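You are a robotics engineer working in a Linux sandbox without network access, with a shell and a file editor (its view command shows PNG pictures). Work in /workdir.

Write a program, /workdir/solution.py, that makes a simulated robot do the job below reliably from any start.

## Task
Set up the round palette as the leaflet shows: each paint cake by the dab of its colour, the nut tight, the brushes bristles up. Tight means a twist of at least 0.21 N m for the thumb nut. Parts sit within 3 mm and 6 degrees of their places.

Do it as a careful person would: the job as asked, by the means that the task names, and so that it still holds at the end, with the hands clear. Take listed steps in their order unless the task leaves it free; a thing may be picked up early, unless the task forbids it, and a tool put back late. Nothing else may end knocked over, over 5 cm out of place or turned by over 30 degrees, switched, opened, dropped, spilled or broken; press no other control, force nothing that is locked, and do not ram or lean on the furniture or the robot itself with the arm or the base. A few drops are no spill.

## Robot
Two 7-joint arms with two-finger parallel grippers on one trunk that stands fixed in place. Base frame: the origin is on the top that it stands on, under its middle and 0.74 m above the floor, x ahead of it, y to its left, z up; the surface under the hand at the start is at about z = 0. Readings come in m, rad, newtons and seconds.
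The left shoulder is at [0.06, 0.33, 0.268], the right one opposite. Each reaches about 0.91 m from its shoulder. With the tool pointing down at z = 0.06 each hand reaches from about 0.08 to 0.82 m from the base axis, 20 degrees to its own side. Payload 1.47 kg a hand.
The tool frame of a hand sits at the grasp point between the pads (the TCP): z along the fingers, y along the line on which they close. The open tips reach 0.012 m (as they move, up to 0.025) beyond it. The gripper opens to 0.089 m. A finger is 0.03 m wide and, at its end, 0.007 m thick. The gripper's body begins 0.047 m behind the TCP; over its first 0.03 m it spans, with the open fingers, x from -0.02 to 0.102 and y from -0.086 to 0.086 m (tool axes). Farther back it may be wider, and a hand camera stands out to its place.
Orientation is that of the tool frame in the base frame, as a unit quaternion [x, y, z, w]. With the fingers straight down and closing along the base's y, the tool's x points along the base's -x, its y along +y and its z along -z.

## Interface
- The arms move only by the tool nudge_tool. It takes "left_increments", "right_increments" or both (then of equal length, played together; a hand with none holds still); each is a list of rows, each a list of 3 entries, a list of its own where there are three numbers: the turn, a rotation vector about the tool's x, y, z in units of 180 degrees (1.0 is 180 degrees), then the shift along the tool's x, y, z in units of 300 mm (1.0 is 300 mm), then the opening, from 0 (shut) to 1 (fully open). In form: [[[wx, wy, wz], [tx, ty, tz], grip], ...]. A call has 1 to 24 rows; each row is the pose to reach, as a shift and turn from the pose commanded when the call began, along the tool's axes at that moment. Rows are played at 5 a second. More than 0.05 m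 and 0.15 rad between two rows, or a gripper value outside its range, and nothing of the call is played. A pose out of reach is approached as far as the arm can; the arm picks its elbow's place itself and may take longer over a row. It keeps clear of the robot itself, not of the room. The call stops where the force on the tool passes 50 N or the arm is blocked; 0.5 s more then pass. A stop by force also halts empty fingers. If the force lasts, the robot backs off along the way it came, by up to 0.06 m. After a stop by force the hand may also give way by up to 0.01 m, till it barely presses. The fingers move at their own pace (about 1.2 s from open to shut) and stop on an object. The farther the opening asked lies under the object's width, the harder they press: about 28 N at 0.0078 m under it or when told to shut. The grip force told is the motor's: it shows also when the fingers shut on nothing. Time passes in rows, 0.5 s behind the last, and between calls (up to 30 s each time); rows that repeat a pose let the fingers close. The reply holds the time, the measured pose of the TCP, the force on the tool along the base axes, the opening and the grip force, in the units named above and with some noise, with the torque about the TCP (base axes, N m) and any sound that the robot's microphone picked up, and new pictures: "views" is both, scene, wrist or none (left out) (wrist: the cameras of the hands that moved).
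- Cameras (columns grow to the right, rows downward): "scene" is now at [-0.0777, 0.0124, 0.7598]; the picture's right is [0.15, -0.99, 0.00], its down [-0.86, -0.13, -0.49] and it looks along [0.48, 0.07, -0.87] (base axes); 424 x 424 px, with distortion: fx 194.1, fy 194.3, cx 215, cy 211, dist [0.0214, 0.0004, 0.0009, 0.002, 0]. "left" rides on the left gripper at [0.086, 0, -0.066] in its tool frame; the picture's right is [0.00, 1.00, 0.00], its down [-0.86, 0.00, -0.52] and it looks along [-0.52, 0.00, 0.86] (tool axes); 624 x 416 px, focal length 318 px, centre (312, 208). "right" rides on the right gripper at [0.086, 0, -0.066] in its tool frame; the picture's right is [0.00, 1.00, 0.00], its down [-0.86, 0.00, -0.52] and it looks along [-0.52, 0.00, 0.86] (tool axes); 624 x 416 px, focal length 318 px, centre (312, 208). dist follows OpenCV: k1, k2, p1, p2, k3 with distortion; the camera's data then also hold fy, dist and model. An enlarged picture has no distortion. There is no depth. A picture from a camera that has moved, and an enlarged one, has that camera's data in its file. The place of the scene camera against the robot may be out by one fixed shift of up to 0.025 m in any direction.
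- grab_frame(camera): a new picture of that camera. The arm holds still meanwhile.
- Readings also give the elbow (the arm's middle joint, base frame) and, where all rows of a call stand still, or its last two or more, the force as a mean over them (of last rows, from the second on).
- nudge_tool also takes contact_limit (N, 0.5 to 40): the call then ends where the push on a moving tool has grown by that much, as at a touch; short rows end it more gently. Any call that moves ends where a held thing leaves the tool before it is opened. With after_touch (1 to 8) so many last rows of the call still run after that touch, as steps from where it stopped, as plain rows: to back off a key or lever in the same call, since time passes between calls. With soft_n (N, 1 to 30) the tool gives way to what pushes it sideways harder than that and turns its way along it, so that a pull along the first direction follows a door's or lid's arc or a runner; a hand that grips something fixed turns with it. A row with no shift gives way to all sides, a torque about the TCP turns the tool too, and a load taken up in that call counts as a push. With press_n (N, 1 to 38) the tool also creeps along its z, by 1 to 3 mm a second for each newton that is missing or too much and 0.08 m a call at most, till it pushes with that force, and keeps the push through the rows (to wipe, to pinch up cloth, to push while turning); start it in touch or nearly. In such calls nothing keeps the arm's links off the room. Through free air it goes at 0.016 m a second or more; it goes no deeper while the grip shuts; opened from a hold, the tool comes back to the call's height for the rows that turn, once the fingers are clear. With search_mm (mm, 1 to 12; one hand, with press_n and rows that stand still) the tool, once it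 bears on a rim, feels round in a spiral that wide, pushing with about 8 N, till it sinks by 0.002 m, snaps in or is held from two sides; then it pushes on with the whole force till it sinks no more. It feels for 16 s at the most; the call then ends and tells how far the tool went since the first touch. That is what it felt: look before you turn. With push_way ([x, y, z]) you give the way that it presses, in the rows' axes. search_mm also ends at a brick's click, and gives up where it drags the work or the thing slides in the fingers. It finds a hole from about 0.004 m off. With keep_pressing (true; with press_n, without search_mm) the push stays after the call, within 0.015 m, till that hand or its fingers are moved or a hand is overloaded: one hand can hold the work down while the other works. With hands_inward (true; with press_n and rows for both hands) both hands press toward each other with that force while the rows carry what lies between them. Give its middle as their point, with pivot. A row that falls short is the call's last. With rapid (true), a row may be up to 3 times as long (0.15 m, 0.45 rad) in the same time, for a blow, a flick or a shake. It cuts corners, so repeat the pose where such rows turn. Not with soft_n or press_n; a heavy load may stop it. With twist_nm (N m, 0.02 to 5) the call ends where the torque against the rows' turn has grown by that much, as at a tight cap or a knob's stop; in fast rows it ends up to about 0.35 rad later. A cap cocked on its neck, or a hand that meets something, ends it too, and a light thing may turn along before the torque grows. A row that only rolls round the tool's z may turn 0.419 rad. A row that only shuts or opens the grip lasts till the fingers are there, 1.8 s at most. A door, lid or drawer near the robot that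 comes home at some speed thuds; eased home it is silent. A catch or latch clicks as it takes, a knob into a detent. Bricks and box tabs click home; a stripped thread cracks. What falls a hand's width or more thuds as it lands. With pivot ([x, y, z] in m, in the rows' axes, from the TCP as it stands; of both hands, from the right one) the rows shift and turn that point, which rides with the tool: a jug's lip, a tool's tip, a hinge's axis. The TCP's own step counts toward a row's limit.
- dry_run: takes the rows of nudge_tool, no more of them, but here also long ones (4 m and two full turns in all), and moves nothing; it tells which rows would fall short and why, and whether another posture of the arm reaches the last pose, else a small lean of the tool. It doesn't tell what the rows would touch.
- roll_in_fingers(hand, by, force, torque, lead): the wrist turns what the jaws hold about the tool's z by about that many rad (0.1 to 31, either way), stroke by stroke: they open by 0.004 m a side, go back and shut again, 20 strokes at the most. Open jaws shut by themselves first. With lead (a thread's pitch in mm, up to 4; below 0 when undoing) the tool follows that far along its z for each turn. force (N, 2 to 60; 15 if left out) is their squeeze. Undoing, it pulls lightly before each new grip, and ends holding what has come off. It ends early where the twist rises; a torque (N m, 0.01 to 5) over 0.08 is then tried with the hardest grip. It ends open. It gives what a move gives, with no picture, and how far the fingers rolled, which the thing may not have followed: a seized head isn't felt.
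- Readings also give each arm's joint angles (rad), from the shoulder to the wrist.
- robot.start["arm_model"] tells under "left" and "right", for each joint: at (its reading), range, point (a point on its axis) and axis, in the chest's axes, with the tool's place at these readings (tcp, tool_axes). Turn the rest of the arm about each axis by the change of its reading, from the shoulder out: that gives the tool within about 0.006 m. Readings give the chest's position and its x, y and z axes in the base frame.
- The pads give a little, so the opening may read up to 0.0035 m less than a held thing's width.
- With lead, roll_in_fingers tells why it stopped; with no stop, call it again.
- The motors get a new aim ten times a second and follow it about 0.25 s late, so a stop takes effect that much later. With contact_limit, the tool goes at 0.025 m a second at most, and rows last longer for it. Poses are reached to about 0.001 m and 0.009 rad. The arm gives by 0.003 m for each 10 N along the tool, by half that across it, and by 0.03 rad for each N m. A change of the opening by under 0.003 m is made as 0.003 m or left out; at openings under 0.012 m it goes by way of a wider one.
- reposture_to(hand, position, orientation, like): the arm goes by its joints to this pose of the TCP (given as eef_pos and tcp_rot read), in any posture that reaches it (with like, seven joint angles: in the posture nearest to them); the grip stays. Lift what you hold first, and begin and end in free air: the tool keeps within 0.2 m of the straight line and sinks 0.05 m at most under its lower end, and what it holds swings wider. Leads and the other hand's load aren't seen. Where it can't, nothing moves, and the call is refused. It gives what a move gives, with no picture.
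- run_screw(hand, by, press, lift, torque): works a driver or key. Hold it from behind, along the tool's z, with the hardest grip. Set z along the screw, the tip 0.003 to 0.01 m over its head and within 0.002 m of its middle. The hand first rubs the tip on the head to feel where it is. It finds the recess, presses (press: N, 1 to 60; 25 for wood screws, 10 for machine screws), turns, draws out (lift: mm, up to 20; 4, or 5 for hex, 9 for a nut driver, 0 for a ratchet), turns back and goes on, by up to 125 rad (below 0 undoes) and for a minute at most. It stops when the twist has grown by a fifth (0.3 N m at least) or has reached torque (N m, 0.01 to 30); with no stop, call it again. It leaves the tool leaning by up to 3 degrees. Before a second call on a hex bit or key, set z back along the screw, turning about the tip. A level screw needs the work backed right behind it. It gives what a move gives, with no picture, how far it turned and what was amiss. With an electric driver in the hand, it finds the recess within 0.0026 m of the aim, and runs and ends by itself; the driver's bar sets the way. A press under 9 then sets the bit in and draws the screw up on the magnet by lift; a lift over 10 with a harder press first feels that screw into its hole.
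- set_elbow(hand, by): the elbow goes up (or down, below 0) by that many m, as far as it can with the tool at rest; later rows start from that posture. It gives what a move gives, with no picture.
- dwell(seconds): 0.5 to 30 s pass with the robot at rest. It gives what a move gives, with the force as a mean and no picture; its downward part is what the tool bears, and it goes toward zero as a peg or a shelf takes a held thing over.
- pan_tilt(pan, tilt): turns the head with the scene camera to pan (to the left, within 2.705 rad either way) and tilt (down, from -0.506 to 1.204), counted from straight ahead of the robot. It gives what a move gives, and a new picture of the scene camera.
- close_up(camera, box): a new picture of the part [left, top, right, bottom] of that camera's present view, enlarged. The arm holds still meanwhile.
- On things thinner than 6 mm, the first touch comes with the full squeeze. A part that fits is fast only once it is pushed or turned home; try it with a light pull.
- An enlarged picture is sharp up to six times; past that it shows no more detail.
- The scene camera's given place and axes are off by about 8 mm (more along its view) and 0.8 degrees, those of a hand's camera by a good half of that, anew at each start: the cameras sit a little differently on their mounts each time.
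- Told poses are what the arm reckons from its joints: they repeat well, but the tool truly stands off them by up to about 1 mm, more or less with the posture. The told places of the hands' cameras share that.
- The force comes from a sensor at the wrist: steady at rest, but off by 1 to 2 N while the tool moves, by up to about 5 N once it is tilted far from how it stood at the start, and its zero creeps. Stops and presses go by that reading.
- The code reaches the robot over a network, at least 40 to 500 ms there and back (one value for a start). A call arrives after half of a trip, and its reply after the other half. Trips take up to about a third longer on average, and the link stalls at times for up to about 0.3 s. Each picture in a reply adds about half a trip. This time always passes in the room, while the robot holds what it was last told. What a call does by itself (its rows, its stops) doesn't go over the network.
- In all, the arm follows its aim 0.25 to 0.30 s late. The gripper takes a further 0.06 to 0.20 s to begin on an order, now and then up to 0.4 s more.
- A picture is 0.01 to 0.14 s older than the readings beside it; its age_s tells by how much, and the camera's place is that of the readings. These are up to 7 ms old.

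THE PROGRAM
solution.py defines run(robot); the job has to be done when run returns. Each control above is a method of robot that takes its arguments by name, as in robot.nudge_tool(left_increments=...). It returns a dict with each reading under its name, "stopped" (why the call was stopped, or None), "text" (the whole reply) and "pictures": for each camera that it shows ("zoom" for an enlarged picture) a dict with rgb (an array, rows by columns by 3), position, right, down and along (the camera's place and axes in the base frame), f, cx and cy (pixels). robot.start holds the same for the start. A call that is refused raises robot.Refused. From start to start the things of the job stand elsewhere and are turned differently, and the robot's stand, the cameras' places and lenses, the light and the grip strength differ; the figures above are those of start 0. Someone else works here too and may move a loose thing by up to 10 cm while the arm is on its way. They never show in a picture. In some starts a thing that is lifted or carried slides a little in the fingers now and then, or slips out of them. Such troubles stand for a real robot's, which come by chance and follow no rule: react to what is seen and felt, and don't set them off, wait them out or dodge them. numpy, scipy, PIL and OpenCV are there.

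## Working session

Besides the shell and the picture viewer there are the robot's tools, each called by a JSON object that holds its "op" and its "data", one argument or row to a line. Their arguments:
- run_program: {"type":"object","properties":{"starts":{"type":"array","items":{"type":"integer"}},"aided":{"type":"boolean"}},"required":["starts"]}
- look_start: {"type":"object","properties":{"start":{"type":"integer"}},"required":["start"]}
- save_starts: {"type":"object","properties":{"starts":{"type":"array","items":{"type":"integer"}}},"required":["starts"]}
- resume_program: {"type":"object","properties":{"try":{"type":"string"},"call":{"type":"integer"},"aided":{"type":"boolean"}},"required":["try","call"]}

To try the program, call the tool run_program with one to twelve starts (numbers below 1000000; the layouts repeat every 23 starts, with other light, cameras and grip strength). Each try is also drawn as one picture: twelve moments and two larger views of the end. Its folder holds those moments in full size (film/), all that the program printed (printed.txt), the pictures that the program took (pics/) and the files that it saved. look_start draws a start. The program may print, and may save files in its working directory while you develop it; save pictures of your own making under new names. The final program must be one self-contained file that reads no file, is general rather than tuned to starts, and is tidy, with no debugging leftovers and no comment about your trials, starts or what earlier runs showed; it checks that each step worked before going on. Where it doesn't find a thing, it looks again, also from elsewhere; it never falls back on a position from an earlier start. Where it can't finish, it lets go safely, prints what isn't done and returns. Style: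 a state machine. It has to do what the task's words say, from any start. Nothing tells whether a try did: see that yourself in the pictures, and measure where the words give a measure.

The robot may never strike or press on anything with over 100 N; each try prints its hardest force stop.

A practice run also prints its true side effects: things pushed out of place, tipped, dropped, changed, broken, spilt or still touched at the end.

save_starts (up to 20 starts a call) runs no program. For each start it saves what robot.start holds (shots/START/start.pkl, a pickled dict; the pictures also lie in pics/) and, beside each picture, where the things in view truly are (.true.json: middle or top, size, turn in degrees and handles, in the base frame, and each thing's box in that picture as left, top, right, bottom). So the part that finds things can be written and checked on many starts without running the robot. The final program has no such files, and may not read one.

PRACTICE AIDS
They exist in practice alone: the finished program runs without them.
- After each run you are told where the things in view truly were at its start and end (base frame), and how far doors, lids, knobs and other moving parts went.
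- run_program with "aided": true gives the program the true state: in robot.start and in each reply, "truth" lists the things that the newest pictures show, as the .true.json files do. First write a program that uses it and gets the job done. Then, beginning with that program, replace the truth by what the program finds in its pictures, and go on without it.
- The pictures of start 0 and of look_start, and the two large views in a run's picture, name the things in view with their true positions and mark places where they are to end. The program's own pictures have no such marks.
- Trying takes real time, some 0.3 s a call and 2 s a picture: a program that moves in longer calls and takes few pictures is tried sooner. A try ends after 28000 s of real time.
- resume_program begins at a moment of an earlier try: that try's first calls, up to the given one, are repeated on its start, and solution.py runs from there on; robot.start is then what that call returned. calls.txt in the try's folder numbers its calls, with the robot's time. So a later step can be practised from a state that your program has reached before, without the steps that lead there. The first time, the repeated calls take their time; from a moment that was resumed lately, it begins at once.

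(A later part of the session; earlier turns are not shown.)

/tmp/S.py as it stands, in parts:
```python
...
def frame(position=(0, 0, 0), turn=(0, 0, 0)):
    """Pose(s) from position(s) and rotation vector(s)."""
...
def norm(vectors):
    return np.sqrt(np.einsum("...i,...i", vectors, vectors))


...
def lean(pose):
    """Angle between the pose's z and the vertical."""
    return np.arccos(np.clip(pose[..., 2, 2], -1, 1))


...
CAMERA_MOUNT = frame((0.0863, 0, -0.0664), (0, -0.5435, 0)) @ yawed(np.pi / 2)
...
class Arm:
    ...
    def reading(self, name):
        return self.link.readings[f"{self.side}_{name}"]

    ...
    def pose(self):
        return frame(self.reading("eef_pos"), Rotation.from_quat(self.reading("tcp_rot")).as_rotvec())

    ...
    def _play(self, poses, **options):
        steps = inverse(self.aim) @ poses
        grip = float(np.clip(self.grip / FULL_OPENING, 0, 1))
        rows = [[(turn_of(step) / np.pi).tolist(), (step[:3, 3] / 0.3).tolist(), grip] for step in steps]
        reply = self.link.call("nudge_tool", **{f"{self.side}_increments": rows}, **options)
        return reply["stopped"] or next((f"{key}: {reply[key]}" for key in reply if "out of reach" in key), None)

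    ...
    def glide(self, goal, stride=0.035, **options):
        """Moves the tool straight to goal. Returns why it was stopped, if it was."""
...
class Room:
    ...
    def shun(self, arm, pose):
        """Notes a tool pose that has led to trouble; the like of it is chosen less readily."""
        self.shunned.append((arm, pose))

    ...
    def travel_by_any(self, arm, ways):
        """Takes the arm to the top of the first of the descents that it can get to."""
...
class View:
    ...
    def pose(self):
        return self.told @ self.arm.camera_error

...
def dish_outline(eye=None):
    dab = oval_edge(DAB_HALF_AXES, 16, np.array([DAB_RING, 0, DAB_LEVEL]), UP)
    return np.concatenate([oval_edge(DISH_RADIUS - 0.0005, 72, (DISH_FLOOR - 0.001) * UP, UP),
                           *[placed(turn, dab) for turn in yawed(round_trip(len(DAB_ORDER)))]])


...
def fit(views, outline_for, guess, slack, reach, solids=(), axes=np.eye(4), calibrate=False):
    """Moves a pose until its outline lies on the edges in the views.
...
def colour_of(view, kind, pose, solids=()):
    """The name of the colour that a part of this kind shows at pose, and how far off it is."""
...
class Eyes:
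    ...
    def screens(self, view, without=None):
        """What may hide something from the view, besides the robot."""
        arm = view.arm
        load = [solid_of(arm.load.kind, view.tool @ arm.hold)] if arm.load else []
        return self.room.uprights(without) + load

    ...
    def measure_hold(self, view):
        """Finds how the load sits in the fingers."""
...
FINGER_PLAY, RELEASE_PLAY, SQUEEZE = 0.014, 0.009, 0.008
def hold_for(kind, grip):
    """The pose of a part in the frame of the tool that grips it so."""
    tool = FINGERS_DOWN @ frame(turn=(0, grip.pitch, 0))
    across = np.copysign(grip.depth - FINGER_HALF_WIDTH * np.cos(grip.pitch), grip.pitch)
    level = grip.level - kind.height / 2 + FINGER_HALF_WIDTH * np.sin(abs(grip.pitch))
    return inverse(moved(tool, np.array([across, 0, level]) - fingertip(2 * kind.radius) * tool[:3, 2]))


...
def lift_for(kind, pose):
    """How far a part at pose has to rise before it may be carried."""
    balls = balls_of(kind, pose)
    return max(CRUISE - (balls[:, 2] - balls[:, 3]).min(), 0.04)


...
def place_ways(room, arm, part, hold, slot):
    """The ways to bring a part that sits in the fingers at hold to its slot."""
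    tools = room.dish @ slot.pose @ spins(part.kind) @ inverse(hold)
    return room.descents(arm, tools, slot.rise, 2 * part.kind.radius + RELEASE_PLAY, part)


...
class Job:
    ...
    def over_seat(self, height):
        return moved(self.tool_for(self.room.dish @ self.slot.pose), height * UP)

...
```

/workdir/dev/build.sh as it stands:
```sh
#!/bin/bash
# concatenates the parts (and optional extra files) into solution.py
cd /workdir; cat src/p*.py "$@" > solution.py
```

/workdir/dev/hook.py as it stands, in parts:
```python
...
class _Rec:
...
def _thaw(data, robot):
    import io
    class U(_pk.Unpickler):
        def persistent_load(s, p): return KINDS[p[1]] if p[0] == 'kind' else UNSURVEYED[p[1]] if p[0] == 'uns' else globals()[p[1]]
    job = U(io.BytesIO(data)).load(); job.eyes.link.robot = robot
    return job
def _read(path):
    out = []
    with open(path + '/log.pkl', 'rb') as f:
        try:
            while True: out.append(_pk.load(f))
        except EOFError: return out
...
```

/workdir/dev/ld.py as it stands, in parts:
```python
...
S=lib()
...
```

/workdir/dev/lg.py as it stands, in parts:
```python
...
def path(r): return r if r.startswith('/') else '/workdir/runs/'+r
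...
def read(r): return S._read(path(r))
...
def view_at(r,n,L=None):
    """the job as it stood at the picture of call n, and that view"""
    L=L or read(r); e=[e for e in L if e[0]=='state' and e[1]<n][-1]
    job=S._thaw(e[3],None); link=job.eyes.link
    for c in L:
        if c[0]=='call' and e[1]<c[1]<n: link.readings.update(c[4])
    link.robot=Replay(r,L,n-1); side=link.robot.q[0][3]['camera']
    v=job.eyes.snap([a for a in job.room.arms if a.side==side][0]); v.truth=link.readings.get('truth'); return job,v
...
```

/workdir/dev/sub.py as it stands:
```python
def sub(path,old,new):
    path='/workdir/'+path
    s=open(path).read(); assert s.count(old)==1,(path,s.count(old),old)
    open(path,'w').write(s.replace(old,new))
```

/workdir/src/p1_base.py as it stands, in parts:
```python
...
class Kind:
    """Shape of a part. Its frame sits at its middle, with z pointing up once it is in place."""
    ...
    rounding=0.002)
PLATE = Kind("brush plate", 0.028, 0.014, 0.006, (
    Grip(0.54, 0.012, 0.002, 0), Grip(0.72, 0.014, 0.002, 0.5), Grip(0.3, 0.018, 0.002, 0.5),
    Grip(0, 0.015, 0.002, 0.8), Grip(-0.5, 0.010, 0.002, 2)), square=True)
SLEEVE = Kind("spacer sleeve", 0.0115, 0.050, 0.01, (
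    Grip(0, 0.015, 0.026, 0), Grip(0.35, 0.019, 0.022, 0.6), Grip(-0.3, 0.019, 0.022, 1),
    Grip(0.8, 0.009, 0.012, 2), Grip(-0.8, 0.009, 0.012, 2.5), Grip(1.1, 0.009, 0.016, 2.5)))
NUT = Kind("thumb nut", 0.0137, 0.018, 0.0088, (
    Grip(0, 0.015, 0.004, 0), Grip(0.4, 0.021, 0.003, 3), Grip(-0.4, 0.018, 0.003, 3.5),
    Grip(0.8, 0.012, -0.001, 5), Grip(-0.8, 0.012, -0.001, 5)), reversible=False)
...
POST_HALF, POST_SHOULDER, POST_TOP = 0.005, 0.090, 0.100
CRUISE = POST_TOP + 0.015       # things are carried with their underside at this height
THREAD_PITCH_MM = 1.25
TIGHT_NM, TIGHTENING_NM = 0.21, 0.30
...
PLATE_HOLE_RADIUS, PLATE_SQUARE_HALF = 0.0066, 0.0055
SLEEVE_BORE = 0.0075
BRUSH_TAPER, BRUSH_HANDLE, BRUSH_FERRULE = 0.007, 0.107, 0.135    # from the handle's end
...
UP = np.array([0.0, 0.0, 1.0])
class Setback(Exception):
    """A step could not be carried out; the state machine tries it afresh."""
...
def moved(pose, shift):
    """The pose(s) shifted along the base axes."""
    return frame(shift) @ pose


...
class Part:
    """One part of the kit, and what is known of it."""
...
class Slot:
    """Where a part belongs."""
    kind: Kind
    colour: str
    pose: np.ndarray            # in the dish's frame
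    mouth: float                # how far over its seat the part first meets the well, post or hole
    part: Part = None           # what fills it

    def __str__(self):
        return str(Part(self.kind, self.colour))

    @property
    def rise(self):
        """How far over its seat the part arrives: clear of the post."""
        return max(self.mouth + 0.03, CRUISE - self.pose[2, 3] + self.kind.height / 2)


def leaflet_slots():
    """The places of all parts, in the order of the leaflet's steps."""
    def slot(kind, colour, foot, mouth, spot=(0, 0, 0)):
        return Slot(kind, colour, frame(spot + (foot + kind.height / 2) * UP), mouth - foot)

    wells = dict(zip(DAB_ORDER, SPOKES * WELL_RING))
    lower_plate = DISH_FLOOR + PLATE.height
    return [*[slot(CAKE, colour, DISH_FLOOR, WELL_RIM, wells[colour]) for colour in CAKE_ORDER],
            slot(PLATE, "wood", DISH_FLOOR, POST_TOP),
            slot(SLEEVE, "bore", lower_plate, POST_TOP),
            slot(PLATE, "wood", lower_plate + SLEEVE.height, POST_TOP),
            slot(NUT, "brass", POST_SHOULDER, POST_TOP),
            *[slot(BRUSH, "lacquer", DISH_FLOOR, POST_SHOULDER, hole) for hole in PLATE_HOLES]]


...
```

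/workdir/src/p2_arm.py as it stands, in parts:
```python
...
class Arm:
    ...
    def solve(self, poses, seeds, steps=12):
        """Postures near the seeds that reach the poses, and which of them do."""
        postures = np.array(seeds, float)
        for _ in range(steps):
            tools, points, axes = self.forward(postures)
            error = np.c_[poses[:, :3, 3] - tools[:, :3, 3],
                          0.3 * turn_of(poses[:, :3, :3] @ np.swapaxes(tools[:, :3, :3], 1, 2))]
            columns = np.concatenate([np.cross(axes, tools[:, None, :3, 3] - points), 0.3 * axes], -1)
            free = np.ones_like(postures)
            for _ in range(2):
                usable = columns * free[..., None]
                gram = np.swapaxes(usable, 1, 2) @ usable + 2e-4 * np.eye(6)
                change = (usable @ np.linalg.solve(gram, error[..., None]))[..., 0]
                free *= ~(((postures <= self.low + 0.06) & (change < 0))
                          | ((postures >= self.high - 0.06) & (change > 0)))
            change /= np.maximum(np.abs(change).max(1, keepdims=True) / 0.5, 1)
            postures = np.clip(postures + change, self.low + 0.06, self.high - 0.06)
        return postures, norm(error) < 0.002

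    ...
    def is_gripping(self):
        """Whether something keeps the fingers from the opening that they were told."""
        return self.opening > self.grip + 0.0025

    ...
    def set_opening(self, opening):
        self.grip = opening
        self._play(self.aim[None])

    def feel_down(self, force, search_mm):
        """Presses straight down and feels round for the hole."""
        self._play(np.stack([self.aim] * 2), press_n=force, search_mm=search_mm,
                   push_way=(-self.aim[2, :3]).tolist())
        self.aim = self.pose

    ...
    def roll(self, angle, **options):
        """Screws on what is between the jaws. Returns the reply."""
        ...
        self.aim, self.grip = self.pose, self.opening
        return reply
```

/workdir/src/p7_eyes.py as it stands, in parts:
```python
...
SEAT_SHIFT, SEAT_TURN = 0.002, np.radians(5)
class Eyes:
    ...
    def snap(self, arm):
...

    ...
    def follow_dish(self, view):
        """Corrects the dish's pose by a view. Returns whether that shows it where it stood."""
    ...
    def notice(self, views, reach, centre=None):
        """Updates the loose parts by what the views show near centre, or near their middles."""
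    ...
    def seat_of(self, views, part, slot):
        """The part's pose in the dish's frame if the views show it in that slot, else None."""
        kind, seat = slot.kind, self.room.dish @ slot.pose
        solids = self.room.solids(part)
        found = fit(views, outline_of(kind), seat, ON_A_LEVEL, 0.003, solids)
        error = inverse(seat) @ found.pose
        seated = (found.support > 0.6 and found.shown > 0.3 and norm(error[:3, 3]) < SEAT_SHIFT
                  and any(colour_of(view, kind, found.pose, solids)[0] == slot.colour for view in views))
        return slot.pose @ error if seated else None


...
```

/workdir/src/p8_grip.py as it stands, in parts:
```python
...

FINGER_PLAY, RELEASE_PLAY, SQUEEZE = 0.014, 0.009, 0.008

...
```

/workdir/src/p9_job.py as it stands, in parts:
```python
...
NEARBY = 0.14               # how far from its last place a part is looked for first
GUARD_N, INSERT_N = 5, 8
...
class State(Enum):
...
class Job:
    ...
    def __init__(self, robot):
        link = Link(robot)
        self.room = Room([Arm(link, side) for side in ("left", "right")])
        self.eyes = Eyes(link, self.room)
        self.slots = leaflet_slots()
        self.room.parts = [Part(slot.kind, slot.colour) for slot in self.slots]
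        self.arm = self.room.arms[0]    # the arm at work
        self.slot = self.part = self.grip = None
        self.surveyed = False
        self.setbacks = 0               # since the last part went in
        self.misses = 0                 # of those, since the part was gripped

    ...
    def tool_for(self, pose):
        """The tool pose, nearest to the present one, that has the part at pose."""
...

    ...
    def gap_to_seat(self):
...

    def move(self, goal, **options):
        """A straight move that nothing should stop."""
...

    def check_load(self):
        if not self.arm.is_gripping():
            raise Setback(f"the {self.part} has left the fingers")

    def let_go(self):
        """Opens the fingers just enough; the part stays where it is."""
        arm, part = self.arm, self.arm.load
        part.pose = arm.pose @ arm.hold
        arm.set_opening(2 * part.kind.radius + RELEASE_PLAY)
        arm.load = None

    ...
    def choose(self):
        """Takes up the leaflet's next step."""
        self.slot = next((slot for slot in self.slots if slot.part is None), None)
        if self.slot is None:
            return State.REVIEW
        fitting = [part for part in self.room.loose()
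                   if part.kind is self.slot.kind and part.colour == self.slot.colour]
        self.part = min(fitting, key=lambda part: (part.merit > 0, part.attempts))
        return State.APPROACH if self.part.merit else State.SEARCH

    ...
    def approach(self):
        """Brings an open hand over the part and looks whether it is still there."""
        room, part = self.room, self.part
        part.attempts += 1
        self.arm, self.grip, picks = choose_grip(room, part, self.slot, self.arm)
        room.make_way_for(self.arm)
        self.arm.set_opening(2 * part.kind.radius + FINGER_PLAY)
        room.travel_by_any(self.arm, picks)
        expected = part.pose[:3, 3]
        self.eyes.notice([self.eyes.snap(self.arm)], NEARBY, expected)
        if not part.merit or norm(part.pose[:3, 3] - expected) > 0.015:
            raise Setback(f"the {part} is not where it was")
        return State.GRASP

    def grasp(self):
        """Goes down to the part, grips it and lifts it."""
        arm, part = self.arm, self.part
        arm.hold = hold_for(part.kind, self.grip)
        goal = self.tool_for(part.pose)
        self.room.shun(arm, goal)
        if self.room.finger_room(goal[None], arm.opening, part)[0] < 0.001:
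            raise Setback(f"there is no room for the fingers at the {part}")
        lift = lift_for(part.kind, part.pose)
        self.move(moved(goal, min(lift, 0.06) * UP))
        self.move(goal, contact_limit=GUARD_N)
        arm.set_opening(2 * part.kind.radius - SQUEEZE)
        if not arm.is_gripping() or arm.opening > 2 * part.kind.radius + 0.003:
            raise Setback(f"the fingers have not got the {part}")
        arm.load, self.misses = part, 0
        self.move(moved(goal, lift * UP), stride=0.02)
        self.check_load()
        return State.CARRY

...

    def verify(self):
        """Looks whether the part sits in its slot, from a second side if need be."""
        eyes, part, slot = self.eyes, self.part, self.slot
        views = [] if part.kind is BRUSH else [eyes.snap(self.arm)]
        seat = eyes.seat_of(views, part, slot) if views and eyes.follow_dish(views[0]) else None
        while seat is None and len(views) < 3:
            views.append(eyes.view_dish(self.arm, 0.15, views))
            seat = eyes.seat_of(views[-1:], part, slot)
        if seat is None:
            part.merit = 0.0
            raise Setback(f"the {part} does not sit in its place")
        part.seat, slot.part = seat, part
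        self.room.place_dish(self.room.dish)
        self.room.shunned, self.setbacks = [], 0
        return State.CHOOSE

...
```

View /workdir/pics/m.png

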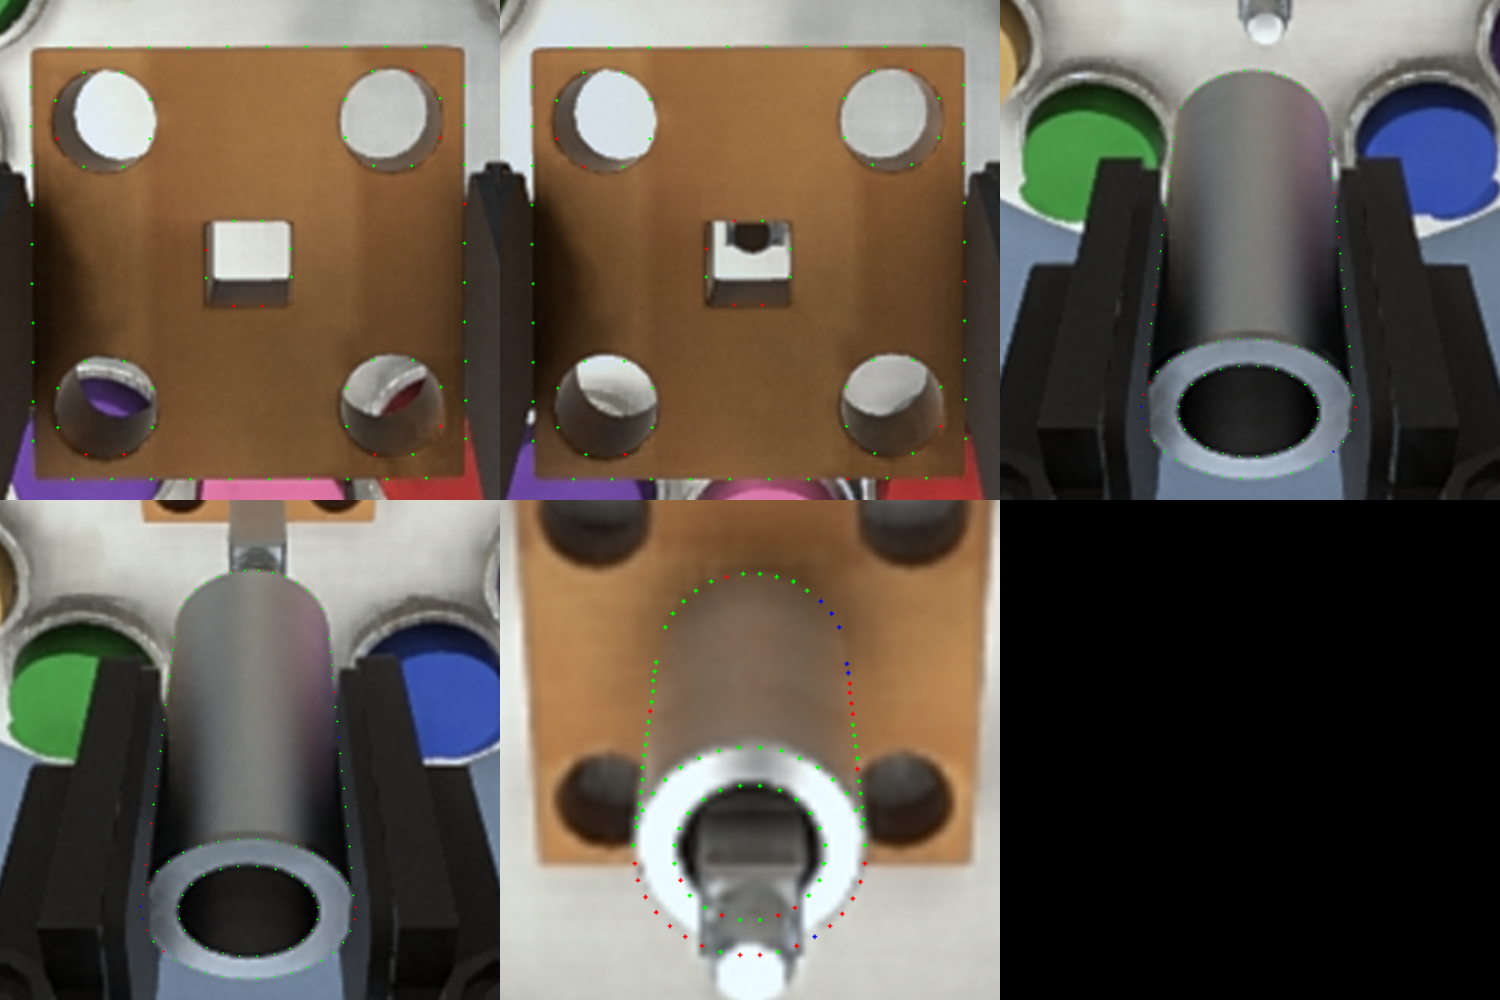

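```bash
cd /workdir && cat > dev/bias.py <<'E'
# in-hand fit error along the camera's axes, per kind
import sys; sys.path[:0]=['/workdir/dev']
from lg import *
import dataclasses
def samples(runs,kind):
    out=[]
    for r in runs:
        L=read(r)
        for e in L:
            if e[0]=='state' and e[2]=='ALIGN' and kind.name in e[4] and not (kind is S.BRUSH and 'plate' in e[4]):
                for c in L:
                    if c[0]=='call' and c[2]=='grab_frame' and e[1]<c[1]<=e[1]+3:
                        job,v=view_at(r,c[1])
                        if v.arm.load: out.append((r,c[1],job,v))
    return out
def errors(smp,kind):
    E=[]
    for r,n,job,v in smp:
        arm=v.arm; arm.hold=S.hold_for(kind,job.grip); nom=arm.hold
        try: job.eyes.measure_hold(v)
        except S.Setback: E.append([np.nan]*7); continue
        est=v.tool@arm.hold; name={'brush':'class brush'}.get(str(job.part),str(job.part))
        c=[t for t in v.truth or [] if t['name']==name]
        t=min(c,key=lambda t:np.linalg.norm(t['centre']-est[:3,3]))['centre'] if c else est[:3,3]*np.nan
        E.append([*((est[:3,3]-t)@v.pose[:3,:3]*1000),*((arm.hold[:3,3]-nom[:3,3])@S.CAMERA_MOUNT[:3,:3]*1000),np.degrees(S.lean(est))%180])
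    return np.array(E)
E
cat > /tmp/a.py <<'E'
import sys; sys.path[:0]=['/workdir/dev']
from bias import *
runs=['016_start%d'%i for i in (0,1,3,5)]
smp=samples(runs,S.SLEEVE)
for R,B in ((.0115,.0075),(.0112,.0075),(.0112,.0073),(.011,.0072),(.011,.0075),(.0113,.0073)):
    object.__setattr__(S.SLEEVE,'radius',R); S.SLEEVE_BORE=B
    E=errors(smp,S.SLEEVE); print(R,B,E.mean(0).round(1),E.std(0).round(1))
smp=samples(runs,S.PLATE)
for R in (.028,.0277,.0274):
    object.__setattr__(S.PLATE,'radius',R)
    E=errors(smp,S.PLATE); print(R,E.mean(0).round(1),E.std(0).round(1))
E
python /tmp/a.py
```

```text
0.0115 0.0075 [0.2 0.5 3.1 0.2 0.4 3.5 0.6] [0.5 0.6 0.5 0.3 0.8 0.5 0.5]
0.0112 0.0075 [ 0.2  0.1  1.7  0.2 -0.   2.1  0.5] [0.5 0.5 0.4 0.2 0.8 0.4 0.3]
0.0112 0.0073 [ 0.2  0.   1.4  0.2 -0.1  1.8  0.5] [0.5 0.5 0.5 0.2 0.8 0.5 0.1]
0.011 0.0072 [ 0.2 -0.4  0.3  0.1 -0.5  0.7  0.6] [0.5 0.5 0.5 0.2 0.8 0.4 0.3]
0.011 0.0075 [ 0.2 -0.2  0.8  0.2 -0.3  1.1  0.5] [0.4 0.5 0.5 0.2 0.8 0.4 0.2]
0.0113 0.0073 [0.2 0.2 2.  0.2 0.1 2.4 0.5] [0.5 0.6 0.5 0.3 0.8 0.5 0.3]
0.028 [ 0.3 -0.6  1.5  0.1  0.2  2.1  0.4] [0.6 0.5 0.5 0.3 0.7 0.5 0.1]
0.0277 [ 0.3 -0.8  0.5  0.1  0.   1.   0.4] [0.6 0.6 0.5 0.3 0.7 0.5 0.2]
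0.0274 [ 0.3 -1.1 -0.5  0.1 -0.1 -0.1  0.3] [0.6 0.6 0.5 0.3 0.6 0.6 0.2]
```

```bash
cd /workdir && python - <<'E'
import sys; sys.path[:0]=['dev']
from sub import sub
sub('src/p1_base.py','Kind("brush plate", 0.028,','Kind("brush plate", 0.0277,')
sub('src/p1_base.py','Kind("spacer sleeve", 0.0115,','Kind("spacer sleeve", 0.011,')
sub('src/p1_base.py','SLEEVE_BORE = 0.0075','SLEEVE_BORE = 0.0072')
sub('src/p8_grip.py','0.014, 0.009, 0.008','0.014, 0.009, 0.010')
E
grep -c REFUSED <(python dev/lg.py 016_start3 0 121); sed -n 118,124p runs/016_start3/calls.txt | cut -c1-200
cat > dev/exp.py <<'E'

def run(robot):
    rec = _Rec(robot)
    e = [e for e in _read('/workdir/runs/016_start3') if e[0] == 'state' and e[1] == 120][0]
    job = _thaw(e[3], rec); arm = job.arm; mm = lambda v: np.round(np.array(v) * 1000, 1).tolist()
    def dish():
        r = rec.grab_frame(camera=arm.side); return [t['centre'][:2] for t in r['truth'] if 'dish' in t['name']]
    def tell(tag, r):
        print('   ', tag, mm((arm.pose @ arm.hold)[:3, 3] - seat[:3, 3]), 'tilt', np.degrees(lean(arm.pose @ arm.hold)).round(1), 'F', arm.reading('wrist_force'), 't', rec.t, str(r)[:60])
    seat = job.room.dish @ job.slot.pose; base = job.over_seat(0)
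    print(dish())
    for off in ((0.0, 0), (0.001, 0), (-0.0014, 0.0025), (-0.004, 0)):
        for mode in 'ABC':
            print(off, mode)
            g = moved(base, (*off, 0))
            arm.glide(moved(g, 0.012 * UP))
            if mode == 'B':
                tell('soft', arm.glide(moved(g, -0.002 * UP), stride=0.004, contact_limit=8, soft_n=1.5))
            else:
                tell('glide', arm.glide(moved(g, -0.002 * UP), stride=0.01, contact_limit=8))
                opt = dict(soft_n=1.5) if mode == 'C' else {}
                r = arm._play(np.stack([arm.aim] * 2), press_n=6, push_way=(-arm.aim[2, :3]).tolist(), **opt); arm.aim = arm.pose
                tell('press', r)
            arm.aim = arm.pose
            arm.rise(0.015)
            print('   ', dish())
E
bash dev/build.sh dev/hook.py dev/exp.py
```

```text
0
118 213.0 s grab_frame
119 215.6 s nudge_tool
120 215.8 s grab_frame
121 216.7 s nudge_tool
122 218.1 s nudge_tool
123 235.4 s nudge_tool
124 236.9 s nudge_tool
```

{"op": "resume_program", "data": {
  "try": "016_start3",
  "call": 120,
  "aided": true
}}

```text
start 3: the program ran to its end; ended at 263 s after 57 calls; force stops 0; side effects: pa yellow is still touched; picture: runs/017_start3/film.png
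truly, at the start (base frame, m): palette dish middle [0.344, 0.176, 0.05], turned -89.0 degrees; yellow paint cake middle [0.453, 0.354, 0.01], turned -73.0 degrees; orange paint cake middle [0.162, 0.358, 0.01], turned -113.0 degrees; red paint cake middle [0.135, -0.155, 0.01], turned 81.0 degrees; pink paint cake middle [0.145, 0.024, 0.01], turned -45.0 degrees; purple paint cake middle [0.375, -0.087, 0.01], turned -107.0 degrees; blue paint cake middle [0.309, -0.006, 0.01], turned -78.0 degrees; teal paint cake middle [0.382, 0.353, 0.01], turned 180.0 degrees; green paint cake middle [0.191, -0.068, 0.01], turned 19.0 degrees; beige paint cake middle [0.092, 0.424, 0.01], turned -137.0 degrees; brown paint cake middle [0.268, 0.434, 0.01], turned -86.0 degrees; grey paint cake middle [0.369, -0.002, 0.01], turned -101.0 degrees; black paint cake middle [0.262, 0.371, 0.01], turned -116.0 degrees; brush plate middle [0.359, 0.428, 0.007], turned -135.0 degrees; brush plate middle [0.497, 0.505, 0.007], turned 139.0 degrees; spacer sleeve middle [0.457, -0.076, 0.025], turned -62.0 degrees
truly, at the end (base frame, m): palette dish middle [0.343, 0.172, 0.05], turned -91.0 degrees; yellow paint cake middle [0.434, 0.171, 0.041], turned -95.0 degrees; orange paint cake middle [0.425, 0.124, 0.022], turned -148.0 degrees; red paint cake middle [0.39, 0.089, 0.022], turned -137.0 degrees; pink paint cake middle [0.343, 0.077, 0.022], turned 138.0 degrees; purple paint cake middle [0.375, -0.087, 0.01], turned -107.0 degrees; blue paint cake middle [0.309, -0.006, 0.01], turned -78.0 degrees; teal paint cake middle [0.382, 0.353, 0.01], turned 180.0 degrees; green paint cake middle [0.191, -0.068, 0.01], turned 19.0 degrees; brown paint cake middle [0.268, 0.434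, 0.01], turned -86.0 degrees; grey paint cake middle [0.369, -0.002, 0.01], turned -101.0 degrees; black paint cake middle [0.262, 0.371, 0.01], turned -116.0 degrees; brush plate middle [0.359, 0.428, 0.007], turned -135.0 degrees; brush plate middle [0.497, 0.505, 0.007], turned 139.0 degrees; spacer sleeve middle [0.457, -0.076, 0.025], turned -62.0 degrees; class brush middle [0.453, -0.174, 0.018], turned -79.0 degrees
[[0.343, 0.172]]
(0.0, 0) A
    glide [-0.8, 0.1, -0.2] tilt 0.0 F [-0.9, 0.3, 0.7] t 218.4 stopped in row 2 (left hand): the force on the tool changed 
    press [-0.7, 0.0, -0.2] tilt 0.1 F [-5.6, 0.8, 8.5] t 219.4 None
    [[0.343, 0.172]]
(0.0, 0) B
    soft [-0.9, -0.3, 3.6] tilt 0.0 F [-0.9, 0.1, -0.4] t 222.7 stopped in row 4 (left hand): the force on the tool changed 
    [[0.343, 0.172]]
(0.0, 0) C
    glide [-0.7, 0.0, -0.5] tilt 0.1 F [-4.6, -0.1, 4.8] t 225.8 None
    press [-0.8, -0.1, -0.5] tilt 0.0 F [-3.0, 1.1, 5.6] t 226.8 None
    [[0.343, 0.172]]
(0.001, 0) A
    glide [-0.7, 0.3, -0.4] tilt 0.0 F [-0.7, -0.1, 0.4] t 230.2 stopped in row 2 (left hand): the force on the tool changed 
    press [-0.6, 0.3, -0.4] tilt 0.0 F [-4.2, 0.2, 4.9] t 231.2 None
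    [[0.343, 0.172]]
(0.001, 0) B
    soft [1.5, -0.3, 6.4] tilt 0.0 F [-1.2, 0.2, 0.4] t 234.2 stopped in row 3 (left hand): the force on the tool changed 
    [[0.343, 0.172]]
(0.001, 0) C
    glide [0.1, -0.3, 4.6] tilt 0.0 F [-0.9, 0.1, 0.0] t 237.4 stopped in row 2 (left hand): the force on the tool changed 
    press [0.1, -0.3, 4.5] tilt 0.0 F [-6.6, 1.1, 8.1] t 238.4 None
    [[0.343, 0.172]]
(-0.0014, 0.0025) A
    glide [-1.4, 0.5, -0.4] tilt 0.4 F [1.0, -3.3, 1.1] t 241.4 None
    press [-1.4, 0.6, -0.5] tilt 0.3 F [-1.7, -2.4, 6.2] t 242.5 None
    [[0.343, 0.172]]
(-0.0014, 0.0025) B
    soft [-0.9, 1.1, 3.5] tilt 0.4 F [-0.2, 0.1, -0.5] t 245.8 stopped in row 4 (left hand): the force on the tool changed 
    [[0.343, 0.172]]
(-0.0014, 0.0025) C
    glide [-1.1, 0.9, -0.4] tilt 0.3 F [-1.1, -3.6, 3.1] t 248.9 None
    press [-1.0, 0.9, -0.4] tilt 0.2 F [-2.5, -0.8, 5.9] t 249.9 None
    [[0.343, 0.172]]
(-0.004, 0) A
    glide [-1.7, 0.1, -0.4] tilt 0.0 F [2.7, 1.9, 1.1] t 253.0 None
    press [-1.7, 0.1, -0.4] tilt 0.0 F [-0.4, 2.3, 6.6] t 254.0 None
    [[0.343, 0.172]]
(-0.004, 0) B
    soft [-1.7, 0.1, -0.4] tilt 0.6 F [2.0, 1.6, 2.2] t 257.3 None
    [[0.343, 0.172]]
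(-0.004, 0) C
    glide [-6.1, 0.1, 6.1] tilt 0.4 F [-0.5, 0.1, 0.8] t 260.6 stopped in row 2 (left hand): the force on the tool changed 
    press [-5.7, -0.1, 6.0] tilt 0.4 F [-2.9, 0.8, 7.0] t 261.6 None
    [[0.343, 0.172]]
```

```bash
cd /workdir && cat > /tmp/b.py <<'E'
import sys; sys.path[:0]=['/workdir/dev']
from bias import *
import copy
R={}
for r in ['016_start%d'%i for i in (0,1,3,5)]:
    L=read(r); last=[c for c in L if c[0]=='call' and c[2]=='grab_frame']
    for e in L:
        if e[0]=='state' and e[2]=='INSERT' and 'cake' in e[4]:
            if r.endswith('3') and e[4][:3] in('ora','yel'): continue
            job,v=view_at(r,e[1]); job=S._thaw(e[3],None); arm=job.arm; v.arm=arm
            name=e[4]; tp=np.array([t for t in v.truth if t['name']==name][0]['centre'])
            nx=[c for c in last if c[1]>e[1]][0]; tf=np.array([t for t in nx[4]['truth'] if t['name']==name][0]['centre'])
            want=(tf-tp)[:2]; est=(v.tool@arm.hold)[:3,3]; nom=(v.tool@S.hold_for(S.CAKE,job.grip))[:3,3]
            solids=job.eyes.screens(v); dish=job.room.dish; sp=job.slot.pose
            def local(rad):
                o=S.dish_outline(); o=o[S.norm(o[:,0]-sp[:3,3])<rad]; return lambda eye:o
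            alt={'now':dish}
            alt['flat']=S.fit([v],S.dish_outline,dish,S.ROUGHLY_FLAT,0.003,solids).pose
            alt['tilt']=S.fit([v],S.dish_outline,dish,(0.01,0.01,0.001,0.005,0.005,0.2),0.003,solids).pose
            for rad in (0.07,0.1,0.13):
                alt['loc%g'%rad]=S.fit([v],local(rad),dish,(0.002,0.002,0.00005,0.0005,0.0005,0.005),0.003,solids).pose
            for k,d in alt.items():
                for h,p in (('meas',est),('nom',nom),('mix',(est+nom)/2)):
                    err=((d@sp)[:3,3]-p)[:2]-want
                    x=v.tool[:2,0]/np.linalg.norm(v.tool[:2,0])
                    R.setdefault((k,h),[]).append([err@x,err@[-x[1],x[0]]])
for k,E in R.items():
    E=np.array(E)*1000; print(k,'mean',E.mean(0).round(2),'sd',E.std(0).round(2),'max',S.norm(E).max().round(1),'>1.5:',(S.norm(E)>1.5).sum(),len(E))
E
python /tmp/b.py
```

```text
('now', 'meas') mean [ 0.15 -0.1 ] sd [0.48 0.51] max 1.3 >1.5: 0 46
('now', 'nom') mean [ 0.61 -0.2 ] sd [0.82 0.54] max 2.5 >1.5: 9 46
('now', 'mix') mean [ 0.38 -0.15] sd [0.57 0.51] max 1.8 >1.5: 3 46
('flat', 'meas') mean [-0.21 -0.01] sd [0.73 0.8 ] max 2.5 >1.5: 8 46
('flat', 'nom') mean [ 0.25 -0.12] sd [0.98 0.83] max 2.5 >1.5: 12 46
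('flat', 'mix') mean [ 0.02 -0.06] sd [0.79 0.81] max 2.0 >1.5: 11 46
('tilt', 'meas') mean [-0.02 -0.05] sd [0.57 0.63] max 1.7 >1.5: 1 46
('tilt', 'nom') mean [ 0.44 -0.16] sd [0.93 0.65] max 2.5 >1.5: 10 46
('tilt', 'mix') mean [ 0.21 -0.1 ] sd [0.68 0.63] max 1.7 >1.5: 4 46
('loc0.07', 'meas') mean [ 0.14 -0.1 ] sd [0.51 0.55] max 1.4 >1.5: 0 46
('loc0.07', 'nom') mean [ 0.61 -0.21] sd [0.87 0.6 ] max 2.2 >1.5: 11 46
('loc0.07', 'mix') mean [ 0.38 -0.16] sd [0.62 0.57] max 1.7 >1.5: 5 46
('loc0.1', 'meas') mean [ 0.25 -0.08] sd [0.46 0.52] max 1.3 >1.5: 0 46
('loc0.1', 'nom') mean [ 0.71 -0.18] sd [0.83 0.57] max 2.5 >1.5: 10 46
('loc0.1', 'mix') mean [ 0.48 -0.13] sd [0.57 0.53] max 1.7 >1.5: 3 46
('loc0.13', 'meas') mean [ 0.22 -0.1 ] sd [0.43 0.54] max 1.3 >1.5: 0 46
('loc0.13', 'nom') mean [ 0.69 -0.21] sd [0.84 0.57] max 2.5 >1.5: 11 46
('loc0.13', 'mix') mean [ 0.46 -0.16] sd [0.56 0.54] max 1.8 >1.5: 4 46
```

```bash
cd /workdir && cat > /tmp/b.py <<'E'
import sys; sys.path[:0]=['/workdir/dev']
from bias import *
E=[]
for r in ['016_start%d'%i for i in (0,1,3,5)]:
    L=read(r); calls={c[1]:c for c in L if c[0]=='call'}
    for e in L:
        if e[0]=='state' and e[2] in('GRASP',):
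            job=S._thaw(e[3],None); arm=job.arm; aim=arm.aim; row=[]
            for k in (1,2):
                c=calls[e[1]+k]; w,t,_=c[3][arm.side+'_increments'][-1]
                aim=aim@S.frame(np.array(t)*.3,np.array(w)*np.pi); row+=list((np.array(c[4][arm.side+'_eef_pos'])-aim[:3,3])*1000)
            E.append(row)
E=np.array(E); print(E.mean(0).round(2),E.std(0).round(2)); print(np.corrcoef(E.T)[:3,3:].round(2)); print((E[:,3:]-E[:,:3]).std(0))
E=[]
for r in ['016_start%d'%i for i in (0,1,3,5)]:
    L=read(r); calls={c[1]:c for c in L if c[0]=='call'}
    for e in L:
        if e[0]=='state' and e[2] in('INSERT',):
            job=S._thaw(e[3],None); arm=job.arm; aim=arm.aim; row=list((arm.pose[:3,3]-aim[:3,3])*1000)
            for k in (1,2):
                c=calls[e[1]+k]; w,t,_=c[3][arm.side+'_increments'][-1]
                aim=aim@S.frame(np.array(t)*.3,np.array(w)*np.pi); row+=list((np.array(c[4][arm.side+'_eef_pos'])-aim[:3,3])*1000)
            E.append(row)
E=np.array(E); print(E.mean(0).round(2),E.std(0).round(2)); print(np.corrcoef(E.T)[[0,1,3,4]][:,[3,4,6,7]].round(2))
E
python /tmp/b.py
```

```text
[ 0.01 -0.03  0.02 -0.07  0.   -0.02] [0.38 0.35 0.4  0.31 0.28 0.35]
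[[ 0.5   0.23  0.15]
 [ 0.16  0.32  0.12]
 [-0.21 -0.06  0.2 ]]
[0.3503 0.3721 0.4766]
[ 0.03 -0.02  0.02  0.07 -0.1   0.04  0.   -0.06  4.41] [ 0.31  0.29  0.38  0.37  0.36  0.36  0.41  0.37 12.74]
[[ 0.33  0.02  0.21 -0.04]
 [ 0.23 -0.07 -0.04 -0.07]
 [ 1.   -0.11  0.08  0.15]
 [-0.11  1.    0.04  0.25]]
```

```bash
cd /workdir && python - <<'E'
import sys; sys.path[:0]=['dev']
from sub import sub
sub('src/p1_base.py','NUT = Kind("thumb nut", 0.0137, 0.018, 0.0088, (','NUT = Kind("thumb nut", 0.0137, 0.018, 0.0015, (')
sub('src/p1_base.py','THREAD_PITCH_MM = 1.25','THREAD_START, THREAD_PITCH_MM = 0.0975, 1.25')
sub('src/p1_base.py','''    part: Part = None           # what fills it
''','''    screwed: bool = False       # whether the part of the step before is screwed down to it
    part: Part = None           # what fills it
''')
sub('src/p1_base.py','''    def slot(kind, colour, foot, mouth, spot=(0, 0, 0)):
        return Slot(kind, colour, frame(spot + (foot + kind.height / 2) * UP), mouth - foot)
''','''    def slot(kind, colour, foot, mouth, spot=(0, 0, 0), screwed=False):
        return Slot(kind, colour, frame(spot + (foot + kind.height / 2) * UP), mouth - foot, screwed)
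''')
sub('src/p1_base.py','''            slot(NUT, "brass", POST_SHOULDER, POST_TOP),
''','''            slot(NUT, "brass", THREAD_START, POST_TOP),
            slot(NUT, "brass", POST_SHOULDER, POST_TOP, screwed=True),
''')
sub('src/p2_arm.py','''    def feel_down(self, force, search_mm):
        """Presses straight down and feels round for the hole."""
        self._play(np.stack([self.aim] * 2), press_n=force, search_mm=search_mm,
                   push_way=(-self.aim[2, :3]).tolist())
''','''    def press_down(self, force, **options):
        self._play(np.stack([self.aim] * 2), press_n=force, push_way=(-self.aim[2, :3]).tolist(), **options)
''')
sub('src/p7_eyes.py','''                  and any(colour_of(view, kind, found.pose, solids)[0] == slot.colour for view in views))''',
'''                  and (kind is SLEEVE or any(colour_of(view, kind, found.pose, solids)[0] == slot.colour
                                             for view in views)))''')
sub('src/p9_job.py','''[Part(slot.kind, slot.colour) for slot in self.slots]''','''[Part(slot.kind, slot.colour) for slot in self.slots if not slot.screwed]''')
sub('src/p9_job.py','''            return State.REVIEW
        fitting''','''            return State.REVIEW
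        if self.slot.screwed:
            self.part = self.slots[self.slots.index(self.slot) - 1].part
            return State.TIGHTEN
        fitting''')
sub('src/p9_job.py','''        room.travel_by_any(self.arm, picks)
        expected = part.pose[:3, 3]
        self.eyes.notice([self.eyes.snap(self.arm)], NEARBY, expected)
        if not part.merit or norm(part.pose[:3, 3] - expected) > 0.015:
            raise Setback(f"the {part} is not where it was")
        return State.GRASP
''','''        room.travel_by_any(self.arm, picks)
        self.arm.hold = hold_for(part.kind, self.grip)
        self.move(moved(self.sight_part(), min(lift_for(part.kind, part.pose), 0.05) * UP))
        return State.GRASP
''')
sub('src/p9_job.py','''        arm.hold = hold_for(part.kind, self.grip)
        goal = self.tool_for(part.pose)
        self.room.shun(arm, goal)
''','''        goal = self.sight_part()
        self.room.shun(arm, goal)
''')
sub('src/p9_job.py','''        lift = lift_for(part.kind, part.pose)
        self.move(moved(goal, min(lift, 0.06) * UP))
''','''        lift = lift_for(part.kind, part.pose)
        if norm(goal[:2, 3] - arm.aim[:2, 3]) > 0.001:
            self.move(moved(goal, (arm.aim[2, 3] - goal[2, 3]) * UP))
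''')
sub('src/p9_job.py','''    def check_load(self):''','''    def sight_part(self):
        """Looks at the part under the open hand. Returns the tool pose that grips it."""
        part, expected = self.part, self.part.pose[:3, 3]
        self.eyes.notice([self.eyes.snap(self.arm)], NEARBY, expected)
        if not part.merit or norm(part.pose[:3, 3] - expected) > 0.015:
            raise Setback(f"the {part} is not where it was")
        return self.tool_for(part.pose)

    def check_load(self):''')
s=open('src/p9_job.py').read()
a=s.index('        for _ in range(2):\n            if self.gap_to_seat()'); b=s.index('    def verify')
s=s[:a]+'''        stalls = 0
        while stalls < 2 and (gap := self.gap_to_seat()) > kind.drop and arm.is_gripping():
            arm.press_down(INSERT_N, **({"search_mm": 4} if stalls else {}))
            stalls = stalls + 1 if gap - self.gap_to_seat() < 0.002 else 0
        self.check_load()
        if self.gap_to_seat() > kind.drop:
            self.room.shun(arm, self.over_seat(0))
            raise Setback(f"the {self.part} stopped {self.gap_to_seat() * 1000:.1f} mm over its seat")
        return State.RELEASE

    def tighten(self):
        """Grips the nut from straight above and screws it down until it takes the twist."""
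        room, arm, nut = self.room, self.arm, self.part
        arm.hold = hold_for(NUT, NUT.grips[0])
        arm.set_opening(2 * NUT.radius + RELEASE_PLAY)
        room.travel_by_any(arm, place_ways(room, arm, nut, arm.hold, self.slot))
        if not self.eyes.follow_dish(self.eyes.snap(arm)):
            raise Setback("the dish is not where it was")
        self.move(self.over_seat(nut.pose[2, 3] - self.slot.pose[2, 3]), contact_limit=GUARD_N)
        while self.gap_to_seat() > -0.003:
            stopped = arm.roll(20, force=15, torque=TIGHTENING_NM, lead=THREAD_PITCH_MM)["stopped"]
            if stopped:
                break
        else:
            raise Setback("the nut does not get tight")
        if "torque" not in stopped or self.gap_to_seat() > SEAT_SHIFT:
            raise Setback(f"the nut stopped {self.gap_to_seat() * 1000:.1f} mm over its seat: {stopped}")
        return State.RELEASE

    def release(self):
        self.let_go()
        self.part.pose = self.room.dish @ self.slot.pose
        self.move(self.over_seat(self.slot.rise), stride=0.02)
        return State.VERIFY

'''+s[b:]
s=s.replace("arm, part = self.arm, self.arm.load\n","arm, part = self.arm, self.part\n")
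open('src/p9_job.py','w').write(s)
E
echo "dict(setbacks=4)" > dev/opt.txt; bash dev/build.sh dev/hook.py
```

```text
(no output)
```

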